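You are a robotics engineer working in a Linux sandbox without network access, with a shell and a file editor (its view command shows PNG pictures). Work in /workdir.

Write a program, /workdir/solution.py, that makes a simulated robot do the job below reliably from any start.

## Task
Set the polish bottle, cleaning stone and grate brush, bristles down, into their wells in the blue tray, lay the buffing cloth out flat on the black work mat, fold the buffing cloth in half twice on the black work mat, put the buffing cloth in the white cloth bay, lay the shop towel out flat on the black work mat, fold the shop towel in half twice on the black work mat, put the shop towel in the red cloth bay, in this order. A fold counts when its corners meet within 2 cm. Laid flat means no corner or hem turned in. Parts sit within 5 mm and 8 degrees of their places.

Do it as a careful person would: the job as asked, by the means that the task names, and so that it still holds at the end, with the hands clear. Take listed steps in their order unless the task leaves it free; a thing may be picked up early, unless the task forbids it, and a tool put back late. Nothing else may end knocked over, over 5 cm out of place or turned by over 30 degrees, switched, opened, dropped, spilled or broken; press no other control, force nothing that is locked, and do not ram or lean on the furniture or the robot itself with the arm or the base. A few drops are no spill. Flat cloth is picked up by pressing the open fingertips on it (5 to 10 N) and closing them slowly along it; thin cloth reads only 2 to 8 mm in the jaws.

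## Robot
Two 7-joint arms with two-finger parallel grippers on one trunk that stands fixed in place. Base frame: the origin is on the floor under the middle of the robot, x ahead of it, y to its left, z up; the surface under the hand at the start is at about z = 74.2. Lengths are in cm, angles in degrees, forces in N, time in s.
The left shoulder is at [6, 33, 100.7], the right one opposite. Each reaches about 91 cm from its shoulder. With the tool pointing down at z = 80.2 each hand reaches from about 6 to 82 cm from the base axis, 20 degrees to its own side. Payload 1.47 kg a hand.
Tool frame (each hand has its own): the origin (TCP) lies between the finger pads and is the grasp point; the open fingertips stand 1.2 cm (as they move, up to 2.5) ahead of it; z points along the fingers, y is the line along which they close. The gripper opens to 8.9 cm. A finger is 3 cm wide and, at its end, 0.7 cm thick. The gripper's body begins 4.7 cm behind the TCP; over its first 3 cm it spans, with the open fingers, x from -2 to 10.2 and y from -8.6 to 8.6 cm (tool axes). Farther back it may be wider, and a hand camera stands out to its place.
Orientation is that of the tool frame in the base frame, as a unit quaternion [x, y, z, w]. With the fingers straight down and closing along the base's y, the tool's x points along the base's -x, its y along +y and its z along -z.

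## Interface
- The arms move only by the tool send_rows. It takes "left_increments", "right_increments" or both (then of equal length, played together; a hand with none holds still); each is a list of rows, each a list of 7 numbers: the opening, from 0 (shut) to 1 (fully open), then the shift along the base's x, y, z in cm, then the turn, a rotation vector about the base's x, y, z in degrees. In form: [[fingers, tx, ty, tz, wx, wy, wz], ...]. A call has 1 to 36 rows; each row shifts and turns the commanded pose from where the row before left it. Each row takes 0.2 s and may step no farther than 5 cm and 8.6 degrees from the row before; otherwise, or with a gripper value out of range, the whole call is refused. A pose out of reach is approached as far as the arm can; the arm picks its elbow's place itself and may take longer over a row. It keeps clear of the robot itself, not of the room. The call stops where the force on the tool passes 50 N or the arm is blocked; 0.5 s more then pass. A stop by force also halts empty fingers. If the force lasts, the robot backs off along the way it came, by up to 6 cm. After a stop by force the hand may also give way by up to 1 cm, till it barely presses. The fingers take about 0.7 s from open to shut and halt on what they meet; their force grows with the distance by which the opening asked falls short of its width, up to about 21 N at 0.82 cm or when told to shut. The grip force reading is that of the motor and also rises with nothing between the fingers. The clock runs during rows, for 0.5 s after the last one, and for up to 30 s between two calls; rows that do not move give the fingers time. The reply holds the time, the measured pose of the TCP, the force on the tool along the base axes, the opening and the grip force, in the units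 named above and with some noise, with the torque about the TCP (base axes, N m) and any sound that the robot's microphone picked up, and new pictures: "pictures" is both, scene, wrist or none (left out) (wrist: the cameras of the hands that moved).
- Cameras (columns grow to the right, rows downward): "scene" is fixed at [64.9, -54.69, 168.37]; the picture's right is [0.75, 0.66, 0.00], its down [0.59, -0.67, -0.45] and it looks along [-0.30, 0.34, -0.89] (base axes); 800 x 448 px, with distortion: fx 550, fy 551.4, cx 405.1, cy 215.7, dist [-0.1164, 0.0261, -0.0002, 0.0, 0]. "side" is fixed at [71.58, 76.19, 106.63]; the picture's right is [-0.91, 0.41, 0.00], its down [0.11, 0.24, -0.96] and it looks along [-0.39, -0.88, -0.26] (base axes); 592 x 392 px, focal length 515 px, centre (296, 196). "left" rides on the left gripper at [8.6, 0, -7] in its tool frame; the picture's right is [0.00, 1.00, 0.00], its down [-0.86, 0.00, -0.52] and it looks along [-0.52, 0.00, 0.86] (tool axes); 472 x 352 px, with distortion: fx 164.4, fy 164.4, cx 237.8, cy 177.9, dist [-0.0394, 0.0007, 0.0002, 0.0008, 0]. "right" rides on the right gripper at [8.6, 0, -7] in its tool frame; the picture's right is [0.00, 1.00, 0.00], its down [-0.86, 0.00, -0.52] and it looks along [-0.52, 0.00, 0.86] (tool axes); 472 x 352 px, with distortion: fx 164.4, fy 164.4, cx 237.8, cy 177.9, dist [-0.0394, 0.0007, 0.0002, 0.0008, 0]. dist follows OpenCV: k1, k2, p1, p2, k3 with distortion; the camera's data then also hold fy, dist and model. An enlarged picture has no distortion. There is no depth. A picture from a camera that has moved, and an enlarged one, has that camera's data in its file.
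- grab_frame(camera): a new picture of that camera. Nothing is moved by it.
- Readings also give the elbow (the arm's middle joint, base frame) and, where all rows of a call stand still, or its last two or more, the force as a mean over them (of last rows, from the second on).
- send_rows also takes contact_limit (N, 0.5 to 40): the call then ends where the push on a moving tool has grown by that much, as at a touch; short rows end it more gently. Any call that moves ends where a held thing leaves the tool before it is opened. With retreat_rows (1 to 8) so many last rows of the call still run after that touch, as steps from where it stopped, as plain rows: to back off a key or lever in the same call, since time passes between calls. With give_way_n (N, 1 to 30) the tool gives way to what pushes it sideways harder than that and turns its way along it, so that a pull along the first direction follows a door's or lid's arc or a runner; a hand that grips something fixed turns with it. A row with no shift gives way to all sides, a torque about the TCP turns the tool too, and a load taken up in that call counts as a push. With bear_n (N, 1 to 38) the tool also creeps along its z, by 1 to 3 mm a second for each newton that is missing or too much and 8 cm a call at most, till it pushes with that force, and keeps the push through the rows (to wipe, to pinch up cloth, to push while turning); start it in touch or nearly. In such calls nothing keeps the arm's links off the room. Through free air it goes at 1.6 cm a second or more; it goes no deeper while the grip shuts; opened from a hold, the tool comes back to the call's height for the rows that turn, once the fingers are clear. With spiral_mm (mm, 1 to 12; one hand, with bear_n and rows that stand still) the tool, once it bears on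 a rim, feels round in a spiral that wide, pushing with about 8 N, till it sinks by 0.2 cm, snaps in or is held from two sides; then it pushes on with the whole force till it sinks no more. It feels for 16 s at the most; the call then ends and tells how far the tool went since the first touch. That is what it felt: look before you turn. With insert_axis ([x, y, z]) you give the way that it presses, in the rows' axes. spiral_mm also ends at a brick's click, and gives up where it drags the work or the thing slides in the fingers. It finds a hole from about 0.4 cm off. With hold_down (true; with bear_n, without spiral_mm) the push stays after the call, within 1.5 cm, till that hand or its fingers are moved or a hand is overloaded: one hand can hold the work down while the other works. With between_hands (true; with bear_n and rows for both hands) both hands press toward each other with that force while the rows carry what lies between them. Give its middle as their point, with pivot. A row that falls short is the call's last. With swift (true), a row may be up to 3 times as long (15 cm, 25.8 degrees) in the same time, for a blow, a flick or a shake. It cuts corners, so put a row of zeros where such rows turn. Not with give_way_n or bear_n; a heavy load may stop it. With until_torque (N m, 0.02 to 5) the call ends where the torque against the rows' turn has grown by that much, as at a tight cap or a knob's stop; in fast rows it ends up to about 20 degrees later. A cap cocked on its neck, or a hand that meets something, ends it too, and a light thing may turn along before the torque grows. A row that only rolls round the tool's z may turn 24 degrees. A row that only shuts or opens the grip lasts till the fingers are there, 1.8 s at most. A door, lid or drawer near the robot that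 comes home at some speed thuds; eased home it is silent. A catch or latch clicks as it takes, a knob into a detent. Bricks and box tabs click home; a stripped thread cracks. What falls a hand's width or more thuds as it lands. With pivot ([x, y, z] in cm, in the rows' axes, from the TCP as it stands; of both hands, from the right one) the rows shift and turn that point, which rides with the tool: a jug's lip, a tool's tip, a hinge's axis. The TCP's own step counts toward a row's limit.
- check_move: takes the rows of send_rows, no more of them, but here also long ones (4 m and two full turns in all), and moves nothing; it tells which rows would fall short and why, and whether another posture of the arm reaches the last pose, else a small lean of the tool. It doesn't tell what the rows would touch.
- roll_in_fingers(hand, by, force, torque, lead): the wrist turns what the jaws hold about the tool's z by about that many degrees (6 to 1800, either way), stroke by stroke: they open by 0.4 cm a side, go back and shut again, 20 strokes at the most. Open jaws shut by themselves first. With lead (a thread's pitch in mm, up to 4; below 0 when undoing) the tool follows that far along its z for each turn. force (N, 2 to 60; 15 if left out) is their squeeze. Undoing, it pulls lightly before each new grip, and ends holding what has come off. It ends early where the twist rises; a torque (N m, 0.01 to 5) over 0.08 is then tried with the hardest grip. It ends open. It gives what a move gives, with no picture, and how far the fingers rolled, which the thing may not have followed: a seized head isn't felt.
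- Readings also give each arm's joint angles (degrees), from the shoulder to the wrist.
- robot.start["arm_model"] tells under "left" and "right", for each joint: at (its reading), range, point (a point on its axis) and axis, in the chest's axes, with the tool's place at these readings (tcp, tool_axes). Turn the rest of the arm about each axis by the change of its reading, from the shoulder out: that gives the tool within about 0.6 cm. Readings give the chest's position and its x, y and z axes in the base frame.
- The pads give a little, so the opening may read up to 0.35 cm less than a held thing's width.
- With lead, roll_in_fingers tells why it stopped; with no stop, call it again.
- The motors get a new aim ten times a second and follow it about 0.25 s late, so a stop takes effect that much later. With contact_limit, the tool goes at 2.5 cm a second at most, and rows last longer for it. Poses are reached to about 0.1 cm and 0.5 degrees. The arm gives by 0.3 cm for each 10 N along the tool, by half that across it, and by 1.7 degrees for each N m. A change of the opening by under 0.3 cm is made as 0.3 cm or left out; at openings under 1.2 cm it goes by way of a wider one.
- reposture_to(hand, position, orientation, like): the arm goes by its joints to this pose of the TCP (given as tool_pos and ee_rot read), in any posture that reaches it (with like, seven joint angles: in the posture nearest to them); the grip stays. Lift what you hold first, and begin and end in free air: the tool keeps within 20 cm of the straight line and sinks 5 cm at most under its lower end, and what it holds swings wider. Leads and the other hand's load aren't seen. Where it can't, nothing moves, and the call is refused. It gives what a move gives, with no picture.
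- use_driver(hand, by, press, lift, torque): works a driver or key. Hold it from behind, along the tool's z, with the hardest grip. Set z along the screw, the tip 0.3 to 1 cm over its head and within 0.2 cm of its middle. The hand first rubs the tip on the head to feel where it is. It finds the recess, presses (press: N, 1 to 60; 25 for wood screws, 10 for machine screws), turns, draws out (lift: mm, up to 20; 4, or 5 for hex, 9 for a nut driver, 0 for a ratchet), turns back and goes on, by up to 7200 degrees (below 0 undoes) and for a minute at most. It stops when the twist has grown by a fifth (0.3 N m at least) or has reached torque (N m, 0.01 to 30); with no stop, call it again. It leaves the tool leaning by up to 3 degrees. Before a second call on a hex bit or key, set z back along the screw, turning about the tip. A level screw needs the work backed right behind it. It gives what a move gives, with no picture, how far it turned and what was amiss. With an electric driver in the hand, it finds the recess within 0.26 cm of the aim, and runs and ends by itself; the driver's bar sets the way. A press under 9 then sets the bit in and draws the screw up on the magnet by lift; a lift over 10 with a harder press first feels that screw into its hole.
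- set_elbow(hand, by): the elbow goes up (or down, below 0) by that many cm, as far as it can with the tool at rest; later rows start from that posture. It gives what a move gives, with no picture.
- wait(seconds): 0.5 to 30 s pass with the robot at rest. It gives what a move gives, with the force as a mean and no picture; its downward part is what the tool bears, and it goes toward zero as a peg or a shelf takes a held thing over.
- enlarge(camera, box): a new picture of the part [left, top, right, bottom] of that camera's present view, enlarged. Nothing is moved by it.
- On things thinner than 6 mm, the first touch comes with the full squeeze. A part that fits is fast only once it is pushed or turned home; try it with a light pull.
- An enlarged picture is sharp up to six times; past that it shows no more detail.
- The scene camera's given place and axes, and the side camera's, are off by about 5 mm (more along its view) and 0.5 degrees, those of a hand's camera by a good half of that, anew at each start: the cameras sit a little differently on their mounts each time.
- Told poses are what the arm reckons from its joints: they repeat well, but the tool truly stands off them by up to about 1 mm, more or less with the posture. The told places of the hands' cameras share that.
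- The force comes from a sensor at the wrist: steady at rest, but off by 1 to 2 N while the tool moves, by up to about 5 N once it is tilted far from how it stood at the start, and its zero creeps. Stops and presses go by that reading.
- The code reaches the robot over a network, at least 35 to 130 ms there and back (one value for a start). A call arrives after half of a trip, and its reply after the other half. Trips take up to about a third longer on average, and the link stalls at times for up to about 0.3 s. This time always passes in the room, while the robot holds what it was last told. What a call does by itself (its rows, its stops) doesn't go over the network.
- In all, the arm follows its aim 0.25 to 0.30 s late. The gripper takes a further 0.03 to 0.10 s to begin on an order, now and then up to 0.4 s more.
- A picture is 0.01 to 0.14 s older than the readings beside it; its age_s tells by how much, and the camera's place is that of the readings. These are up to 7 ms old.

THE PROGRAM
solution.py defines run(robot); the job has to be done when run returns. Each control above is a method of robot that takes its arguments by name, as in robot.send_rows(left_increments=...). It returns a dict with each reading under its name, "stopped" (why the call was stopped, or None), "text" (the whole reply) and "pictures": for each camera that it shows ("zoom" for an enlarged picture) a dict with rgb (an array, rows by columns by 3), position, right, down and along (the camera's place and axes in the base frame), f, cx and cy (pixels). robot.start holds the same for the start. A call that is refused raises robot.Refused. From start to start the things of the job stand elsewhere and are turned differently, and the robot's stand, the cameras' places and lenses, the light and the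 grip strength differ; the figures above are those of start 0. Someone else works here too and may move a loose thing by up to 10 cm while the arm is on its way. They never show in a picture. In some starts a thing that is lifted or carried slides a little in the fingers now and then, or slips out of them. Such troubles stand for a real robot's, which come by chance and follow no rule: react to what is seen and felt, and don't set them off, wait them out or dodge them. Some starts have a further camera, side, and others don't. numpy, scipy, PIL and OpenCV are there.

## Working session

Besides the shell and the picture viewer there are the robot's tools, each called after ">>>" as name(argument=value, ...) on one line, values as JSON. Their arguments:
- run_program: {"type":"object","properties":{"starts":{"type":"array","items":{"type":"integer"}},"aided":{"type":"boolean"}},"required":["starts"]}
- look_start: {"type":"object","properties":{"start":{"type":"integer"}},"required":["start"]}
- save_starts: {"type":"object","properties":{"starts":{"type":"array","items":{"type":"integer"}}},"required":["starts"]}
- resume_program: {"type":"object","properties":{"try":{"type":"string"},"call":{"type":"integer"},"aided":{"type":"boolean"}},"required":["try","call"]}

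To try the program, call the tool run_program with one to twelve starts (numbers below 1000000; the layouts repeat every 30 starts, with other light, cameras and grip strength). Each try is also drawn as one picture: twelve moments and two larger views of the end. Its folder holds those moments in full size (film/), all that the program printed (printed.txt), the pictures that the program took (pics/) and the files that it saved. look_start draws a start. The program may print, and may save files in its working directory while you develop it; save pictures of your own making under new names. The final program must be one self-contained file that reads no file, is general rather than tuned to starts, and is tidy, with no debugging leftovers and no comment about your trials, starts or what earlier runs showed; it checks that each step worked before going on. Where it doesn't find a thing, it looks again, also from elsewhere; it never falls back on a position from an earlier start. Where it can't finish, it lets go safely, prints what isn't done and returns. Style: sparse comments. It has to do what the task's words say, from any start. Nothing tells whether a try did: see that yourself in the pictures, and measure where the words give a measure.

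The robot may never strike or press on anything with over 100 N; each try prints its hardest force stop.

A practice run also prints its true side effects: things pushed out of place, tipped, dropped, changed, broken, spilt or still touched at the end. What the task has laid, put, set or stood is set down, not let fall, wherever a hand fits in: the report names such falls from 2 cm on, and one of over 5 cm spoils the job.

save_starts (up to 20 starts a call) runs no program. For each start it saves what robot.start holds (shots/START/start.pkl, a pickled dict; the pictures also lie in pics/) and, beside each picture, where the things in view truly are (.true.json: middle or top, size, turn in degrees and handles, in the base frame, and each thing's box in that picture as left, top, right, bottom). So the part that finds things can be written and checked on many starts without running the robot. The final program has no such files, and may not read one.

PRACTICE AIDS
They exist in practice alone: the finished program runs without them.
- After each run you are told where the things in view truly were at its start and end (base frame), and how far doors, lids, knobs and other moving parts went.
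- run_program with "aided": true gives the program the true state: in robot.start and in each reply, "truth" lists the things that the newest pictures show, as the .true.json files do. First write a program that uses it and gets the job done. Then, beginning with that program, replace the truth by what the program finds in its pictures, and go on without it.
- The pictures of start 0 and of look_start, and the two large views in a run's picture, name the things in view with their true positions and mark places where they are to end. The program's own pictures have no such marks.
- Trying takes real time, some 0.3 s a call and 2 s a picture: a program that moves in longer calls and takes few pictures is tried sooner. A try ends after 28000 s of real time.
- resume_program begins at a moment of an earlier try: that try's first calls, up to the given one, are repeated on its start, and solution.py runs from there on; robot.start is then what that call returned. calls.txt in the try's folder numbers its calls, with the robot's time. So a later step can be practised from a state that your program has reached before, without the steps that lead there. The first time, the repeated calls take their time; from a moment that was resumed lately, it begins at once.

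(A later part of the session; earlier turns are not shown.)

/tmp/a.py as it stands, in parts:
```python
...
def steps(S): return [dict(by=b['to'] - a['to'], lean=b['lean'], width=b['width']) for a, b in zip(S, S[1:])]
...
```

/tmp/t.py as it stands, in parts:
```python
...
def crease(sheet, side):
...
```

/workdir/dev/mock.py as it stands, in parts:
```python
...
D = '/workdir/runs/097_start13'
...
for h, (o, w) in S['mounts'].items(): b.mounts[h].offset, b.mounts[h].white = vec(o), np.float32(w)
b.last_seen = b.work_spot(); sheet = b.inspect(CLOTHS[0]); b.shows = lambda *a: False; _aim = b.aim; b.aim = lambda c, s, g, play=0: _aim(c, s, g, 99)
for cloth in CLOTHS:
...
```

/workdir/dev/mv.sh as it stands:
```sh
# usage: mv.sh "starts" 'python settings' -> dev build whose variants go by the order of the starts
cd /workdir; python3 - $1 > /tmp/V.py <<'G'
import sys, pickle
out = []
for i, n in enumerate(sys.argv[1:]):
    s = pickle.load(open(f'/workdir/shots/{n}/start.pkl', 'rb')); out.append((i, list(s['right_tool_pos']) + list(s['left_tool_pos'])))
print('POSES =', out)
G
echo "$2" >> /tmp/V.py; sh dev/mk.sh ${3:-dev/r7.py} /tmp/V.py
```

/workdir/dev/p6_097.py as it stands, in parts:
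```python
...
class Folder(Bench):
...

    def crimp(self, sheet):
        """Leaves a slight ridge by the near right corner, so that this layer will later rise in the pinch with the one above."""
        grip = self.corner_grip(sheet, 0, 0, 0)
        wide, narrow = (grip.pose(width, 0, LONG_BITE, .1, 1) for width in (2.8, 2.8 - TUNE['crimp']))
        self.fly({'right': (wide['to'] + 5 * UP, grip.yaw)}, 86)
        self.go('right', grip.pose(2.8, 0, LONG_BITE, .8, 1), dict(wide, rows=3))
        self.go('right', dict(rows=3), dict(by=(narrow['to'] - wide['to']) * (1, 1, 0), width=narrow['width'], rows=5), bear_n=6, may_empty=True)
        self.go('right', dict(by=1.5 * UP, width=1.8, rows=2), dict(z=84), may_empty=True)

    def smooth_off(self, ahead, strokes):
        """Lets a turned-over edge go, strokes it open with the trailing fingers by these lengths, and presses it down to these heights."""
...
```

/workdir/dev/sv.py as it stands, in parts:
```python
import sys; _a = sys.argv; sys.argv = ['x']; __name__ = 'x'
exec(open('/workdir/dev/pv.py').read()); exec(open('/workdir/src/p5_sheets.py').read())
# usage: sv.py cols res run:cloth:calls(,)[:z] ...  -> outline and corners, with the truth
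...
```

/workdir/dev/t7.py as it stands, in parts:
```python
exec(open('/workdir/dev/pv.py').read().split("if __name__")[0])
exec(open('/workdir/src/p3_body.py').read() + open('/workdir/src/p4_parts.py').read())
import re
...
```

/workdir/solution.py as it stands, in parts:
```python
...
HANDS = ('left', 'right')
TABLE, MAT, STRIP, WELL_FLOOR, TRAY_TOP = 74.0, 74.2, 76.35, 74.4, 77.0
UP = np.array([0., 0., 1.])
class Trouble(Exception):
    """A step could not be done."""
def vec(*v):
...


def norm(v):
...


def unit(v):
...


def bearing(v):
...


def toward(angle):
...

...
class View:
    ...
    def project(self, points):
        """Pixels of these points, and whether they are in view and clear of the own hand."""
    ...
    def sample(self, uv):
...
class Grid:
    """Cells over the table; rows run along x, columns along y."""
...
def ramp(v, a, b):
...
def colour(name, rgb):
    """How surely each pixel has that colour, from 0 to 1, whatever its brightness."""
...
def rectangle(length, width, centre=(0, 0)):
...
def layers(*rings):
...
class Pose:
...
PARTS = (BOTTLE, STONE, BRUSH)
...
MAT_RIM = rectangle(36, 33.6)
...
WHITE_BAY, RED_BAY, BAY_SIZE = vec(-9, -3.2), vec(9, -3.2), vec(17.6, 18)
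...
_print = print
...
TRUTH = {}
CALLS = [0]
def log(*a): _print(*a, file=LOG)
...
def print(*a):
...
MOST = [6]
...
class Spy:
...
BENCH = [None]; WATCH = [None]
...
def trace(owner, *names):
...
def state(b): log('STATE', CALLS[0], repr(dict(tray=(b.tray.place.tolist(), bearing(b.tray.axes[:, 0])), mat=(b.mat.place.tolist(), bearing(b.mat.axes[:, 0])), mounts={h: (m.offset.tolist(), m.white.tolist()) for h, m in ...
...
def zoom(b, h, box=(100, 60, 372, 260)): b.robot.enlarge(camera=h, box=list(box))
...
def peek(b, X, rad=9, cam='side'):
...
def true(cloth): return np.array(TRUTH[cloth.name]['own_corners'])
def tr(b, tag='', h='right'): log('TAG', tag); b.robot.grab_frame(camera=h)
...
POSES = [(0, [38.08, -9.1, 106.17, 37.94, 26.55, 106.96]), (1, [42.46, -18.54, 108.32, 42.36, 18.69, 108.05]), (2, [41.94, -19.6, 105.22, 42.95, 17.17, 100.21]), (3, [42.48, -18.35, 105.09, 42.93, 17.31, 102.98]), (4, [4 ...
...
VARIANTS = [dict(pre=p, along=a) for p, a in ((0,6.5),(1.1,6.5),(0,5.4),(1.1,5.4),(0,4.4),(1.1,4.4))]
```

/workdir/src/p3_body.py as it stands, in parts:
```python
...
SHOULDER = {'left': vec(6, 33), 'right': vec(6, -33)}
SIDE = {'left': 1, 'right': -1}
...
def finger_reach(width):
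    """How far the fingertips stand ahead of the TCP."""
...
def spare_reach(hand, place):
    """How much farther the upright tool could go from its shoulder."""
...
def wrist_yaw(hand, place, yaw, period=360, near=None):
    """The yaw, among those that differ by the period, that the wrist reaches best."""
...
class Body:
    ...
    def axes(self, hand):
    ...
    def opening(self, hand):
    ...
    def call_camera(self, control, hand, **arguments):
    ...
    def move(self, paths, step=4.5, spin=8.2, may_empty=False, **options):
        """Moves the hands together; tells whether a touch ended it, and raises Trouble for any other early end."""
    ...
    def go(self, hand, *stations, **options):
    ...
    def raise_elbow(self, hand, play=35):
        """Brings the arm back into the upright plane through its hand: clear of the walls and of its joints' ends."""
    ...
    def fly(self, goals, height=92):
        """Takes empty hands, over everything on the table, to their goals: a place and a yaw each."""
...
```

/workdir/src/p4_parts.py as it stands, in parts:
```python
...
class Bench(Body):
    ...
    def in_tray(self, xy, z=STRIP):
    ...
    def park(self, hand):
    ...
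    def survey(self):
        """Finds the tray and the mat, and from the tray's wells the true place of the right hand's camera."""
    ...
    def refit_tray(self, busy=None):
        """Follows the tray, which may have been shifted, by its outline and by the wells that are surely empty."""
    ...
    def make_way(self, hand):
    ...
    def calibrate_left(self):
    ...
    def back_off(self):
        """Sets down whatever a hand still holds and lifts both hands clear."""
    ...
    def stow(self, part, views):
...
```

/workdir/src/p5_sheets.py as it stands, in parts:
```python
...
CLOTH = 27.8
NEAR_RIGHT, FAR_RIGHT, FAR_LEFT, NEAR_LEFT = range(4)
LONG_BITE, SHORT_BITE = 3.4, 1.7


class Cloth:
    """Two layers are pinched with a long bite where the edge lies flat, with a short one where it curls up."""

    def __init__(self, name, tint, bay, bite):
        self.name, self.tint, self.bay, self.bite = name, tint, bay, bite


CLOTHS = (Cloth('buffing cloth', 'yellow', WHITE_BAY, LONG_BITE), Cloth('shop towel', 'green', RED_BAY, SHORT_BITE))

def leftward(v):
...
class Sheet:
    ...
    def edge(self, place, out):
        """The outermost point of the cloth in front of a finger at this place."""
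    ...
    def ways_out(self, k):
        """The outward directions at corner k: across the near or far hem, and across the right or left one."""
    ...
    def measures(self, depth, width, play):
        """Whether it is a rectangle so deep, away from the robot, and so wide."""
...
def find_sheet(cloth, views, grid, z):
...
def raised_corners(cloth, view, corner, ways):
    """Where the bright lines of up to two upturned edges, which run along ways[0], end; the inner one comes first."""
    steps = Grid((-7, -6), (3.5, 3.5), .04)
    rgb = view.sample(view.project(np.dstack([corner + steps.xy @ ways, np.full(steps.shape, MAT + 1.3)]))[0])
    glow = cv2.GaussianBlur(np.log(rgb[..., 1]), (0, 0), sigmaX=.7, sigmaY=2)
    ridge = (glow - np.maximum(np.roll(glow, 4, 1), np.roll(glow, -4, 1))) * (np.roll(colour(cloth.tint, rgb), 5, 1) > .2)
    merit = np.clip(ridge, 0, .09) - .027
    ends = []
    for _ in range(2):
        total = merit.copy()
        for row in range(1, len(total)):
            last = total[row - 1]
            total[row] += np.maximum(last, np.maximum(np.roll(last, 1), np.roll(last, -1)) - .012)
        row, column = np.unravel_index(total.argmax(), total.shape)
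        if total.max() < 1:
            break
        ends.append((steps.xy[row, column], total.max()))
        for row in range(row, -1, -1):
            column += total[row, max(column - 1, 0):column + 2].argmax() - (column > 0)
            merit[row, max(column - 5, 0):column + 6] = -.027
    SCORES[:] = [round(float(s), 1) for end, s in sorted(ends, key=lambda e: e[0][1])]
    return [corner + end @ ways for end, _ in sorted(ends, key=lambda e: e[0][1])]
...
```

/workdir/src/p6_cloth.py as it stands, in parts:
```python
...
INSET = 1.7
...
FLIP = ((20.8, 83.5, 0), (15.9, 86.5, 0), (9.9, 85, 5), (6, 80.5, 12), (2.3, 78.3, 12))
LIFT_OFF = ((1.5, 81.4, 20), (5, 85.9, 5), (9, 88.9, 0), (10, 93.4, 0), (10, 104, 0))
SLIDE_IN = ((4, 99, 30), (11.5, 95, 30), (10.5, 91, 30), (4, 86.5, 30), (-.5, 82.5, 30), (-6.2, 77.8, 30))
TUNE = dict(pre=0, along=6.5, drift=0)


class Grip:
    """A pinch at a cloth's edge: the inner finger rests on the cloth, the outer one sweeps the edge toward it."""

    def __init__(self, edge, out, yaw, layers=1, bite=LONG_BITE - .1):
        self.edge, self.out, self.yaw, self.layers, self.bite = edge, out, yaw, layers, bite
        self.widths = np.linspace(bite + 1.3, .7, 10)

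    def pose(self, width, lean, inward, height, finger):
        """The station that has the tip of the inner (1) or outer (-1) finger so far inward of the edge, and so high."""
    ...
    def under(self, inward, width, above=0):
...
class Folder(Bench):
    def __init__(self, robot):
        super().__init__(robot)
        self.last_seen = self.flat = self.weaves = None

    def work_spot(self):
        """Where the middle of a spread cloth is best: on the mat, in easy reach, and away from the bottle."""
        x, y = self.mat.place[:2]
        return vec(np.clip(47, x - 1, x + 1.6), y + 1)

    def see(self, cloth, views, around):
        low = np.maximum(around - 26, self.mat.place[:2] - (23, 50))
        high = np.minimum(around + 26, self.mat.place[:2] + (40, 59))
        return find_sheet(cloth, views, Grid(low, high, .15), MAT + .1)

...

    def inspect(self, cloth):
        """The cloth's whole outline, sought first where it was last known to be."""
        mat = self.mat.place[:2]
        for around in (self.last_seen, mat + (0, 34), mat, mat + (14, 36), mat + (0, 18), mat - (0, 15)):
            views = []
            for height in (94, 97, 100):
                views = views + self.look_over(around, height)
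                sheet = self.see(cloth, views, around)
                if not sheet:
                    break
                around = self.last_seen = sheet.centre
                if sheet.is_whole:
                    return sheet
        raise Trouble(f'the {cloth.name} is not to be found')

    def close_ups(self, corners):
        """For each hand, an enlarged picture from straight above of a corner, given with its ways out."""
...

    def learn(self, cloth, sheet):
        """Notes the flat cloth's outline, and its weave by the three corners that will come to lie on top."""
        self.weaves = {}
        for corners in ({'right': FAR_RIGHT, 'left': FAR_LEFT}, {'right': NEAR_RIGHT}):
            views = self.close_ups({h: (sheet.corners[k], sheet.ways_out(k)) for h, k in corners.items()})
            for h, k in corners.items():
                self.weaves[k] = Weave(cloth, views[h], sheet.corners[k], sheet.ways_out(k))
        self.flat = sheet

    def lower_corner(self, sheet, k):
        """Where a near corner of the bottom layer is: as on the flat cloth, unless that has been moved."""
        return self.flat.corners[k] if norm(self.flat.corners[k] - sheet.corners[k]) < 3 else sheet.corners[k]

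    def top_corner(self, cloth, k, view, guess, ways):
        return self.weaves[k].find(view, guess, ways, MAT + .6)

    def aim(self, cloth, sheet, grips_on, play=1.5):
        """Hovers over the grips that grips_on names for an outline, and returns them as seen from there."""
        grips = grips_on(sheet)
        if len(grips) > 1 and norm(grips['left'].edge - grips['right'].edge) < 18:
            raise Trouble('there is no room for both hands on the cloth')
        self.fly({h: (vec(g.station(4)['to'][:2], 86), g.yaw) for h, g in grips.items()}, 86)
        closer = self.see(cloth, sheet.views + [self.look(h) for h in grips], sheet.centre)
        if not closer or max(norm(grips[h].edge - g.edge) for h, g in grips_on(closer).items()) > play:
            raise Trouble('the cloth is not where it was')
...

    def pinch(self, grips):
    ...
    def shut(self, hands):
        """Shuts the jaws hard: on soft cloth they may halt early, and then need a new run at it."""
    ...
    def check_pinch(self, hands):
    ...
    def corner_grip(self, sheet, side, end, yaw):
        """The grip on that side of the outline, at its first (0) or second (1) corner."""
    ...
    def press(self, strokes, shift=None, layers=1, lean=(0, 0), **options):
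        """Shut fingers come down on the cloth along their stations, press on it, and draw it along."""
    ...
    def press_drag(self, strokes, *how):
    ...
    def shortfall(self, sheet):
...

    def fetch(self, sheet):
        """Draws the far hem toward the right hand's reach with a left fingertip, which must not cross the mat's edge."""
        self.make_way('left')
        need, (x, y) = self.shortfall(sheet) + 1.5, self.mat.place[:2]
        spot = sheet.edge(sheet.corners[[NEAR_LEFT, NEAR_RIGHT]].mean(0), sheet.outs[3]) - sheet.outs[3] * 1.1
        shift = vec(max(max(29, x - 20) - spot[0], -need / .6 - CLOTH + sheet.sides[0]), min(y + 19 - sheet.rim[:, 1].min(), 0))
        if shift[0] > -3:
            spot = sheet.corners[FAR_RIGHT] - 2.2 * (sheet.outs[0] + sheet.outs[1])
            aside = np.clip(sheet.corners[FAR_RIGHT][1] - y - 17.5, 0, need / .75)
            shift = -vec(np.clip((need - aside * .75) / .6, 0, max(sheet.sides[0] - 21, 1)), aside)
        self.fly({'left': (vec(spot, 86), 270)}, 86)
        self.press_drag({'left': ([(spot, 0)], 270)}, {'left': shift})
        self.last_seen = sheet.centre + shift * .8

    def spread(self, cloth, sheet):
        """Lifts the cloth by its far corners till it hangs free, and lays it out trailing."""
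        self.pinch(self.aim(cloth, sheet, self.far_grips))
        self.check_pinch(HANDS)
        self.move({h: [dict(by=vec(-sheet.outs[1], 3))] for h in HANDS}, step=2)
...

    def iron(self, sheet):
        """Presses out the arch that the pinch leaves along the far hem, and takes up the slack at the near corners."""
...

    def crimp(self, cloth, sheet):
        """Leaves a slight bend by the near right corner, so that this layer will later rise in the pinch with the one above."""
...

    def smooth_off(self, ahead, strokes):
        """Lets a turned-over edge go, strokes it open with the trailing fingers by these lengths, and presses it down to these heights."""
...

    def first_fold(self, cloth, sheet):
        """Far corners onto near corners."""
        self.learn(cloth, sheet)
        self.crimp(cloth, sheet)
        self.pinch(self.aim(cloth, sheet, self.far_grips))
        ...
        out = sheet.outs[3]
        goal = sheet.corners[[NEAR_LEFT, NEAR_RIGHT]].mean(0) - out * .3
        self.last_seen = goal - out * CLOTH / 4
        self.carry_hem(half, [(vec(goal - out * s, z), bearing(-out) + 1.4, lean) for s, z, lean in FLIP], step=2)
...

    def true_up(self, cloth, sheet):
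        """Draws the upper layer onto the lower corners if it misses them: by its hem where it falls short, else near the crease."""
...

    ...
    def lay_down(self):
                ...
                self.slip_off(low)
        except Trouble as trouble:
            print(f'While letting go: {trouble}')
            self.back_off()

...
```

```bash
cd /workdir; cp src/p6_cloth.py dev/p6_098.py; python3 - <<'E'
import re
s = open('src/p5_sheets.py').read()
s = s.replace('LONG_BITE, SHORT_BITE = 3.4, 1.7\n', 'BITE = 3.4\n')
s = s.replace('"""Two layers are pinched with a long bite where the edge lies flat, with a short one where it curls up."""', '"""The bite is the breadth of edge that buckles up cleanly when two layers are pinched."""')
s = s.replace("WHITE_BAY, LONG_BITE)", "WHITE_BAY, BITE)").replace("RED_BAY, SHORT_BITE)", "RED_BAY, 2.7)")
s = s.replace("; the inner one comes first.", "; the clearer one comes first.")
s = s[:s.index("        ends.append((steps.xy")] + '''        ends.append(corner + steps.xy[row, column] @ ways)
        for row in range(row, -1, -1):
            column += total[row, max(column - 1, 0):column + 2].argmax() - (column > 0)
            merit[row, max(column - 5, 0):column + 6] = -.027
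    return ends


def widest_gap(points):
    return np.linalg.norm(points[:, None] - points, axis=-1).max()
'''
open('src/p5_sheets.py', 'w').write(s)

s = open('src/p3_body.py').read()
s = s.replace('''            except Trouble as trouble:
                log('REPOSTURE', trouble)
''', '''            except Trouble:
                return False
        return True
''')
open('src/p3_body.py', 'w').write(s)

s = open('src/p6_cloth.py').read()
def swap(a, b, new):
    global s
    i = s.index(a); j = s.index(b, i) if b else len(s); s = s[:i] + new + s[j:]
s = s.replace("TUNE = dict(pre=0, along=6.5, drift=0)\n", """SCOOP_FROM_HEM = 4.6
# A packet's layers, from the top: how far their corners follow a stroke, and how high they stand.
FOLLOW, RISE = np.array([[.75], [.5], [.25], [0]]), vec(1.4, 1.1, .3, 0)
TUNE = dict(delta=0, under=0, twist=0, left=3.4)
""")
s = s.replace("bite=LONG_BITE - .1", "bite=BITE - .1").replace("self.last_seen = self.flat = self.weaves = None", "self.cloth = self.last_seen = self.flat = None")
s = s.replace("        return vec(np.clip(47, x - 1, x + 1.6), y + 1)\n", """        spot = vec(np.clip(47, x - 1, x + 1.6), y + 1)
        return spot + (-.6, .8) if spare_reach('left', vec(spot - (0, CLOTH / 2), MAT)) < 3 else spot
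""")
swap("    def learn(", "    def lower_corner", "")
swap("    def top_corner(", "    def aim(", "")
swap("    def fetch(", "    def spread(", '''    def fetch(self, sheet):
        """Draws the far hem toward the right hand's reach with a left fingertip on a corner; it must not cross the mat's edge."""
        self.make_way('left')
        need, (x, y) = self.shortfall(sheet) + 1.5, self.mat.place[:2]
        left_lags = bearing(sheet.outs[1]) < -12 and sheet.tips[NEAR_LEFT][0] > max(34, x - 15)
        k, side = (NEAR_LEFT, 2) if left_lags else (NEAR_RIGHT, 0)
        spot = sheet.tips[k] - vec(1.1, 1.7) @ sheet.ways_out(k)
        nearest = max(29, x - (20 if spot[1] > y + 18.3 else 16))
        shift = vec(max(nearest - spot[0], sheet.sides[side] - CLOTH - min(need / .6, 10)), min(y + 19 - sheet.rim[:, 1].min(), 0))
        if shift[0] > -3:
            spot = sheet.corners[FAR_RIGHT] - 2.2 * (sheet.outs[0] + sheet.outs[1])
            aside = np.clip(sheet.corners[FAR_RIGHT][1] - y - 17.5, 0, need / .75)
            shift = -vec(np.clip((need - aside * .75) / .6, 0, max(sheet.sides[0] - 21, 1)), aside)
        self.fly({'left': (vec(spot, 86), 270)}, 86)
        self.press_drag({'left': ([(spot, 0)], 270)}, {'left': shift})
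        self.last_seen = sheet.centre + shift / 2

''')
swap("    def crimp(", "    def smooth_off", '''    def crimp(self, sheet):
        """Leaves a slight ridge by the near right corner, so that this layer will later rise in the pinch with the one above."""
        grip, bite = self.corner_grip(sheet, 0, 0, 0), self.cloth.bite
        over, wide, narrow = (grip.pose(width, 0, bite, height, 1) for width, height in ((bite - .6, .8), (bite - .6, .1), (bite * .35, .1)))
        self.fly({'right': (wide['to'] + 5 * UP, grip.yaw)}, 86)
        self.go('right', over, dict(wide, rows=3))
        self.go('right', dict(rows=3), dict(by=(narrow['to'] - wide['to']) * (1, 1, 0), width=narrow['width'], rows=5), bear_n=6, may_empty=True)
        self.go('right', dict(by=vec(grip.out * .4, 1.5), width=1.8, rows=2), dict(z=84), may_empty=True)

''')
s = s.replace("        self.learn(cloth, sheet)\n", "        self.flat = sheet\n")
s = s.replace("mean(0) - out * .3\n", "mean(0) - out * .3 - leftward(out) * TUNE['delta']\n")
swap("    def true_up(", None, '''    def true_up(self, sheet):
        """Draws the upper layer onto the lower corners if it misses them: by its hem where it falls short, else near the crease."""
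        corners = {h: (self.lower_corner(sheet, k), sheet.ways_out(k)) for h, k in (('right', NEAR_RIGHT), ('left', NEAR_LEFT))}
        views, strokes, shifts, worst = self.close_ups(corners), {}, {}, 0
        for h, (corner, ways) in corners.items():
            top = (raised_corners(self.cloth, views[h], corner, ways[::-1]) + [corner])[0]
            miss = top - corner
            SEEN(self, 'hem', h, ways @ miss)
            spot = top - vec(9.5 if miss @ ways[0] > 0 else 3.5, 3.5) @ ways
            strokes[h], shifts[h] = ([(spot, 1), (spot, .3)], 90 + 180 * SIDE[h]), -.8 * miss + (0, .2)
            worst = max(worst, norm(miss))
        if not 1.5 < worst < 6:
            return False
        self.fly({h: (vec(way[0][0], 84), yaw) for h, (way, yaw) in strokes.items()}, 86)
        self.press_drag(strokes, shifts, 2)
        return True

    def second_fold(self, sheet):
        """Right end onto left end. The hands lean apart, to have room so close together."""
        start, goal = (self.lower_corner(sheet, k) for k in (NEAR_RIGHT, NEAR_LEFT))
        out, far = sheet.outs[0], leftward(sheet.outs[0])
        bites, leans = {'left': max(TUNE['left'], self.cloth.bite), 'right': self.cloth.bite}, {'left': -14, 'right': 12}
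        self.pinch(self.aim(sheet, lambda s: {'right': Grip(s.edge(start + far * INSET, out), out, bearing(far), 2, bites['right'])}))
        HOOK(self, 'right')
        inset = (self.place('right')[:2] - start) @ far
        if not .25 < self.opening('right') < .8:
            raise Trouble('the two layers are not both in the fingers')
        self.go('right', dict(by=vec(-far * .65, 0), z=77.3, lean=far * 15, rows=3))
        place = sheet.corners[FAR_RIGHT] - far * 1.8
        self.pinch(self.aim(sheet, lambda s: {'left': Grip(s.edge(place, out), out, bearing(far) + 180, 2, bites['left'])}, 4))
        HOOK(self, 'left')
        self.check_pinch(HANDS)
        apart = (self.place('left') - self.place('right'))[:2] @ far + .5
        share = np.clip((spare_reach('left', self.place('left')) - 2) / 5, 0, 1)
        self.move({'left': [dict(by=vec(-out + far * .6 * share, 3), lean=far * leans['left'] * share)],
                   'right': [dict(by=vec(-out + far * .1 * share, 3), lean=far * (15 - 3 * share))]}, step=2)
        if self.shows([start + far * a - out * b for a in (.8, 1.4, 2, 2.6) for b in (.3, .7, 1.1, 1.5)]):
            raise Trouble('a layer has stayed on the mat')
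        paths, ahead = {}, sheet.outs[2]
        across = -leftward(ahead)
        for h in HANDS:
            line, short = goal + across * (inset + .4 + apart * (h == 'left')), BITE - bites[h]
            paths[h] = [dict(to=vec(line - ahead * (s + short * (s - CLOTH / 2) / 12), z), yaw=bearing(across) + 180 * (h == 'left'),
                             lean=across * leans[h] - ahead * lean) for s, z, lean in FLIP]
        self.last_seen = sheet.centre + ahead * CLOTH / 4
        self.move(paths, step=2)
        self.check_pinch(HANDS)
        self.smooth_off(ahead, {'left': (bites['left'] + .5, 1.2), 'right': (bites['right'] + .5, .45)})
        self.move({h: [dict(by=vec(-far * leans[h] / 3, 4), lean=(0, 0))] for h in HANDS})
        self.park('left')
        low = MAT + finger_reach(0) + .8
        self.go('right', *[dict(to=vec(goal + across * INSET - ahead * s, low + up), width=0, rows=rows)
                           for s, up, rows in ((6, 4, 1), (6, .2, 3), (5, 0, 2), (1.5, 0, 6), (.8, .8, 2), (.8, 4, 1))], may_empty=True)

    def shows(self, spots):
        """Whether the right hand's camera sees the cloth on some of these spots of the mat."""
        view = View(self.call_camera('grab_frame', 'right'), self.mounts['right'])
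        uv, seen = view.project(layers((spots, MAT + .1)))
        share = colour(self.cloth.tint, view.sample(uv[None]))[0] * seen
        SEEN(self, 'behind', share.sum(), seen.sum())
        return share.sum() > 3

    def scoop(self, grip):
        """One finger slides under the edge, the other closes on it from above."""
        for depth, width in ((1.5, 4.5), (2.1, 3.5), (1, 4)):
            stages = [*np.linspace((depth - TUNE['under'] / 3, width), (depth + .2 - TUNE['under'] / 3, 2.6), 5), *np.linspace((depth + .2 - TUNE['under'] / 3, 2.6), (depth + .3 + TUNE['under'] / 3, 1.3), 5)]
            self.go('right', dict(grip.under(*stages[0]), rows=6), dict(rows=1), *[grip.under(*stage) for stage in stages], dict(rows=1), may_empty=True)
            self.go('right', dict(grip.under(depth + .3 + TUNE['under'] * 2 / 3, .4), width=0), may_empty=True)
            if self.now['right_gripper_force'] < 11:
                self.shut(['right'])
            HOOK(self, 'closed')
            if self.opening('right') < .7:
                break
        self.check_pinch(['right'])

    def lift_packet(self, sheet):
        """Takes the packet by its last crease while the left hand holds it still, and lifts it till it hangs free."""
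        out = sheet.outs[0]
        place = sheet.corners[NEAR_LEFT] + leftward(out) * SCOOP_FROM_HEM + out * 13
        grip = self.aim(sheet, lambda s: {'right': Grip(s.edge(place, out), out, bearing(out) - 90 * np.sign(self.cloth.bay[0]))})['right']
        self.go('right', grip.under(-1, 4.5, 5), grip.under(-.8, 4.5, .6), dict(grip.under(-.6, 4.5), rows=3))
        pin, yaw = sheet.edge(place, -out) + out * 3.9, bearing(out) + 360
        self.fly({'left': (vec(pin - out * 5, 86), yaw)}, 88)
        self.press({'left': ([(pin, 1.2), (pin, .3)], yaw)}, None, 4, out * 12, hold_down=True)
        self.scoop(grip)
        self.go('left', dict(by=.6 * UP, rows=2), dict(by=vec(-out, 3)), dict(by=vec(-out * 14, 12), lean=(0, 0)), may_empty=True)
        HOOK(self, 'scooped')
        self.park('left')
        here = self.place('right')[:2]
        self.go('right', *[dict(to=vec(here - out * back, z), lean=-out * lean) for back, z, lean in LIFT_OFF], step=2)
        self.go('right', dict(yaw=min(self.yaw('right'), -130)))
        for _ in range(4):
            if self.raise_elbow('right'):
                return
            self.go('right', dict(by=vec(unit(SHOULDER['right'] - self.place('right')[:2]) * 4, 0)), step=2)
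        raise Trouble('the right arm has no clear way to the bay')

    def put_away(self, sheet):
        """Draws the packet in over the bay's outer wall, so that it lies down in one piece."""
        self.refit_tray()
        self.lift_packet(sheet)
        side, yaw = np.sign(self.cloth.bay[0]), bearing(self.tray.axes[:, 0]) - 270
        outward, hem = self.tray.axes[:2, :2].T * side
        bay = self.in_tray(self.cloth.bay)[:2] + hem * (6.5 - SCOOP_FROM_HEM)
        self.go('right', dict(to=vec(max(bay[0], 40), bay[1], 104), yaw=yaw), step=3)
        self.raise_elbow('right', 8)
        HOOK(self, 'over')
        self.last_seen = bay
        tilt = side * toward(np.clip(bearing(bay - SHOULDER['right']), -4, 4))
        self.go('right', *[dict(to=vec(bay + outward * s, z), yaw=yaw + TUNE['twist'] * ramp(s, -6.2, 2), lean=tilt * lean) for s, z, lean in SLIDE_IN], step=1.5)
        self.check_pinch(['right'])
        self.go('right', dict(by=vec(-outward * .4, .3), width=2.4, rows=2), dict(by=vec(-outward, 2), rows=3), dict(by=3 * UP), dict(z=92, lean=(0, 0)), may_empty=True)

    def square_up(self, bottom, ways, room, enough):
        """Strokes the packet's upper layers onto its bottom corner, and returns how far apart the four corners then lie."""
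        strokes, lead = Grid((-3, -3), (5.1, 4.1), .2).xy.reshape(-1, 2), vec(0, 1)
        for attempt in range(4):
            view = self.close_ups({'right': (bottom, ways)})['right']
            ends = sorted((ways @ (end - bottom) for end in raised_corners(self.cloth, view, bottom, ways)), key=lambda end: end[1])
            if not ends:
                return np.inf
            top = ends[0]
            lead = np.clip(ends[1] - top, (-1, 0), (.7, 3)) if len(ends) > 1 else lead
            corners = np.array([top, top + lead, (top + lead) / 2, (0, 0)])
            shift = min(strokes, key=lambda s: widest_gap(np.c_[corners + FOLLOW * s, RISE]) + .04 * norm(s))
            gap = widest_gap(np.c_[corners, RISE])
            SEEN(self, 'corners', np.array(ends), bottom, ways, gap, shift)
            spot = bottom + (top - np.where(shift < -.4, 5.5, 2.6)) @ ways
            if gap < enough or gap > 5.5 or norm(shift) < .4 or attempt == 3 or min(room(spot), room(spot + shift @ ways)) < 2:
                return widest_gap(corners)
            yaw = wrist_yaw('right', spot, bearing(ways[0]), 180, -270)
            self.fly({'right': (vec(max(spot[0], 30), spot[1], 90), yaw)}, 90)
            self.press_drag({'right': ([(spot, 1.2), (spot, .3)], yaw)}, {'right': (shift + .15 * unit(shift)) @ ways}, 4, (-15 * (spot[0] < 32), 0))
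            self.go('right', dict(to=vec(max(spot[0], 32), spot[1], 90), lean=(0, 0)))
            STEP(self, 'square', None)

    def room_on_mat(self, points):
        return room_within(points, self.mat, 2 * MAT_RIM[0])

    def room_in_bay(self, points):
        return room_within(points, Pose(self.in_tray(self.cloth.bay), self.tray.axes), BAY_SIZE)

    def settle(self, sheet):
        """Squares the packet up in its bay, where its bottom layer stands out at the hems."""
        if self.room_in_bay(sheet.rim) < -1.5:
            return np.inf
        ways = self.tray.axes[:2, 1::-1].T * np.sign(self.cloth.bay[0])
        corner = sheet.corners[(sheet.corners @ ways.sum(0)).argmax()]
        close = find_sheet(self.cloth, self.close_ups({'right': (corner, ways)}).values(), Grid(corner - 7, corner + 7, .05), MAT + .2) or sheet
        return self.square_up(close.rim[(close.rim @ (vec(1, .35) @ ways)).argmax()], ways, self.room_in_bay, 1.7)

    def lay_down(self):
        """Lowers whatever cloth the hands hold onto the mat and lets it go."""
        holding = [h for h in HANDS if self.width[h] < .1 and self.opening(h) > .08]
        if holding and min(self.place(h)[2] for h in holding) > 81:
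            shift = self.work_spot() - np.mean([self.place(h)[:2] for h in holding], 0)
            if norm(shift) > 20:
                self.move({h: [dict(z=104, lean=(0, 0)), dict(by=vec(shift - (6, 0), 0))] for h in holding}, step=3)
                shift = vec(12, 0)
            self.move({h: [dict(by=vec(shift * .8, 0), z=78.5)] for h in holding}, step=2)
            self.last_seen = self.work_spot()
        elif holding:
            self.move({h: [dict(z=min(self.place(h)[2], 77.8))] for h in holding}, step=2, may_empty=True)

    def withdraw(self):
        """Opens the hands a little and takes them up and apart, the left one first."""
        def rise(hand):
            here = self.place(hand)
            inward = unit(SHOULDER[hand] - here[:2]) * np.clip(4 - spare_reach(hand, here), 0, 4)
            self.go(hand, dict(width=max(self.width[hand], 1.8), rows=2), dict(by=-2 * self.axes(hand)[:, 2] + vec(inward, 0), rows=2),
                    dict(z=max(here[2], 84)), may_empty=True)
        for step in (self.lay_down, lambda: rise('left'), lambda: self.park('left'), lambda: rise('right')):
            try:
                step()
            except Trouble as trouble:
                print(f'While letting go: {trouble}')

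    def lay_flat_or_fold(self, sheet, tries):
        on_mat = self.room_on_mat(sheet.rim) > -.5 and self.shortfall(sheet) < 0
        if on_mat and sheet.measures(CLOTH, CLOTH, .75) and sheet.area > 712 and tries['iron'] >= tries['spread']:
            STEP(self, 'flat', sheet)
            self.first_fold(sheet)
        elif on_mat and sheet.measures(CLOTH, CLOTH, 3.2) and tries['iron'] < 2 * tries['spread']:
            tries['iron'] += 1
            self.iron(sheet)
        elif self.shortfall(sheet) > -.7:
            self.fetch(sheet)
        else:
            tries['spread'] += 1
            self.flat = None
            self.spread(sheet)

    def pack(self, cloth):
        """Takes the cloth into its bay, each step chosen by the outline that the last one left; returns the gap of its corners."""
        self.cloth, self.flat, tries = cloth, None, Counter()
        self.last_seen = self.mat.place[:2] + cloth.bay * (1.4, 0) + (3, 36)
        while tries['step'] < 24 and tries['trouble'] < 6:
            tries['step'] += 1
            try:
                sheet = self.inspect()
                if self.room_in_bay(sheet.centre) > 0:
                    STEP(self, 'bay', sheet)
                    tries['trouble'] += 3
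                    return self.settle(sheet)
                if self.flat and sheet.area < 300:
                    STEP(self, 'fold2', sheet)
                    self.park('left')
                    self.square_up(self.lower_corner(sheet, NEAR_LEFT), sheet.ways_out(NEAR_LEFT), self.room_on_mat, 1.85)
                    self.put_away(sheet)
                elif self.flat and sheet.measures(CLOTH / 2 + .3, CLOTH + .2, 3):
                    STEP(self, 'fold1', sheet)
                    tries['true up'] += 1
                    if tries['true up'] > 4 or not self.true_up(sheet):
                        self.second_fold(sheet)
                else:
                    self.lay_flat_or_fold(sheet, tries)
            except Trouble as trouble:
                print(f'{cloth.name}: {trouble}')
                tries['trouble'] += 1
                self.withdraw()
        raise Trouble(f'the {cloth.name} is not folded in its bay')
''')
for a, b in [("def see(self, cloth, ", "def see(self, "), ("find_sheet(cloth, views, Grid(low", "find_sheet(self.cloth, views, Grid(low"), ("def inspect(self, cloth)", "def inspect(self)"), ("self.see(cloth, ", "self.see("),
             ("{cloth.name} is not to be found", "{self.cloth.name} is not to be found"), ("def aim(self, cloth, ", "def aim(self, "), ("self.aim(cloth, ", "self.aim("), ("def spread(self, cloth, ", "def spread(self, "),
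             ("def first_fold(self, cloth, ", "def first_fold(self, "), ("self.crimp(cloth, ", "self.crimp(")]:
    assert a in s, a; s = s.replace(a, b)
open('src/p6_cloth.py', 'w').write(s)
s = open('src/p5_sheets.py').read()
s += '''

def room_within(points, pose, size):
    """How far these points keep inside a rectangle."""
    return (size / 2 - np.abs((points - pose.place[:2]) @ pose.axes[:2, :2])).min()
'''
open('src/p5_sheets.py', 'w').write(s)
s = open('src/p4_parts.py').read()
s = re.sub(r"        log\('seat'.*\n", "", s)
open('src/p4_parts.py', 'w').write(s)
E
cat > src/p9_run.py <<'E'


# ---------------------------------------------------------------- the job

def run(robot):
    folder, to_do = Folder(robot), list(PARTS + CLOTHS)
    try:
        views = folder.survey()
        for part in PARTS:
            folder.stow(part, views)
            to_do.remove(part)
        folder.park('right')
        folder.calibrate_left()
        for cloth in CLOTHS:
            gap = folder.pack(cloth)
            to_do.remove(cloth)
            if gap > 2:
                print(f'Not done: the {cloth.name} is at its bay, but its corners are not seen to meet within 2 cm.')
    except Trouble as trouble:
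        print(f'Stopped: {trouble}. Not done: {", ".join(thing.name for thing in to_do)}.')
    folder.back_off()
E
cat > dev/r8.py <<'E'
trace(Folder, 'crimp', 'true_up', 'square_up', 'withdraw', 'iron', 'scoop', 'settle', 'lift_packet')
STAGE = ['']
J = lambda a: str(np.round(a, 1).tolist()).replace(' ', '')
def line4(cloth):
    c = true(cloth); D = np.linalg.norm(c[:, None] - c, axis=-1); H = np.linalg.norm((c[:, None] - c)[..., :2], axis=-1)
    return f'c0 {J(c[0])} rel {J(c[1:] - c[0])} max {D.max():.1f} xy {H.max():.1f}'
def SEEN(b, what, *a):
    c = true(b.cloth)[:, :2]
    if what == 'corners':
        ends, bottom, ways, gap, shift = a
        log('RESULT   corners', f'gap {gap:.1f} shift {J(shift)} err c0 {J(ways @ (bottom - c[0]))}', *[f'c{k + 1} {J(e - ways @ (c[k + 1] - bottom))}' for k, e in enumerate(ends)])
    else: log('RESULT  ', what, *[x if isinstance(x, str) else J(x) for x in a])
def HOOK(b, what, *a):
    if what == 'close': log('CLOSE2', b.cloth.tint, STAGE[0], a[0], CALLS[0], a[1].round(2).tolist(), a[2].round(3).tolist()); return
    if what in ('scooped', 'over'):
        tr(b); log('RESULT', b.cloth.tint, what, '#%d' % CALLS[0], line4(b.cloth))
        if what == 'over' and PEEK: peek(b, b.place('right') - 8 * UP, 16, 'scene')
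        return
    if what == 'right': zoom(b, 'right', (170, 130, 302, 230))
    log('RESULT   hook', what, 'op', b.opening('right'), b.opening('left'), 'gf', b.now['right_gripper_force'])
def STEP(b, what, s):
    cloth = b.cloth; STAGE[0] = what
    if s is None: tr(b)
    c = true(cloth); D = np.linalg.norm(c[:, None] - c, axis=-1)
    if what in ('fold2', 'bay', 'square'): line = line4(cloth)
    elif what == 'fold1': line = f'{J(c[2] - c[1])} {J(c[3] - c[0])} max {max(D[1, 2], D[0, 3]):.1f}'
    else: line = f"open {TRUTH[cloth.name]['lies_open']} top {TRUTH[cloth.name]['top_z']} {J(c)}"
    log('RESULT', cloth.tint, what, '#%d' % CALLS[0], line)
    if s: log('RESULT   seen', f'area {s.area:.0f} sides {s.sides.round(1)} gaps {s.gaps.round(1)} corners {J(s.corners)}'); state(b)
PEEK = False
def run(robot):
    b = Folder(Spy(robot)); BENCH[0] = b; MOST[0] = 7
    v = min(POSES, key=lambda p: norm(vec(p[1]) - vec(robot.start['right_tool_pos'], robot.start['left_tool_pos'])))[0]; TUNE.update(VARIANTS[v % len(VARIANTS)]); log('RESULT variant', VARIANTS[v % len(VARIANTS)])
    try:
        views = b.survey()
        for part in PARTS: b.stow(part, views)
        b.park('right'); b.calibrate_left(); state(b)
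        for cloth in CLOTHS: b.pack(cloth)
        b.back_off()
    except Exception: print(traceback.format_exc()[-100:]); log(traceback.format_exc())
E
sed -i 's/r7.py/r8.py/' dev/mv.sh
python3 - <<'E'
s = open('/workdir/dev/mock.py').read()
s = s[:s.index("b.last_seen = b.work_spot(); sheet")] + '''b.cloth = CLOTHS[0]; b.last_seen = b.work_spot(); sheet = b.inspect(); b.shows = lambda *a: False; _aim = b.aim; b.aim = lambda s, g, play=0: _aim(s, g, 99)
b.refit_tray = lambda *a: None; raised_corners = lambda c, v, corner, ways: [corner - ways.sum(0) * 1.5, corner - ways[0]]
for cloth in CLOTHS:
    b.cloth = cloth; b.see = lambda *a: sheet
    b.first_fold(sheet); _print(b.true_up(sheet)); b.second_fold(sheet); b.put_away(sheet)
    ways = b.tray.axes[:2, 1::-1].T * np.sign(cloth.bay[0]); _print(b.square_up(b.in_tray(cloth.bay)[:2] + 7 * ways.sum(0), ways, b.room_in_bay, 1.7))
    b.room_in_bay = lambda p: 3; _print(b.settle(sheet))
    b.iron(sheet); b.spread(sheet); b.fetch(sheet); b.withdraw(); b.back_off()
_print('calls', CALLS)
'''
open('/workdir/dev/mock.py', 'w').write(s)
E
sh dev/mv.sh "6 12 18 16 17 3 10 26 0 9 25 19" "PEEK = True
VARIANTS=[dict(delta=d, under=u, twist=t, left=l) for d, u, t, l in [(0,0,0,3.4),(.4,.8,34,2.7),(0,1.6,0,2.7),(.4,0,34,3.4),(0,.8,0,3.4),(.4,1.6,34,2.7),(.4,0,0,2.7),(0,.8,34,3.4),(.4,1.6,0,3.4),(0,0,34,2.7),(.4,.8,0,2.7),(0,1.6,34,3.4)]]"; sed -i 's/^PEEK = True/PEEK = False/' solution.py; python3 dev/mock.py 2>&1 | tail -12; grep -n "LONG_BITE\|SHORT_BITE" solution.py
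```

```text
True
2.121320343559642
2.121320343559642
True
2.121320343559642
2.121320343559642
calls [331]
```

```bash
cd /workdir; ls; wc -l src/*.py; grep -n "PEEK" solution.py | head
```

```text
dev
pics
runs
shots
solution.py
src
start0
view
   44 src/p0_head.py
  270 src/p1_vision.py
   46 src/p2_things.py
  145 src/p3_body.py
  334 src/p4_parts.py
  105 src/p5_sheets.py
  482 src/p6_cloth.py
   21 src/p9_run.py
 1447 total
1539:        if what == 'over' and PEEK: peek(b, b.place('right') - 8 * UP, 16, 'scene')
1552:PEEK = False
1564:PEEK = False
```

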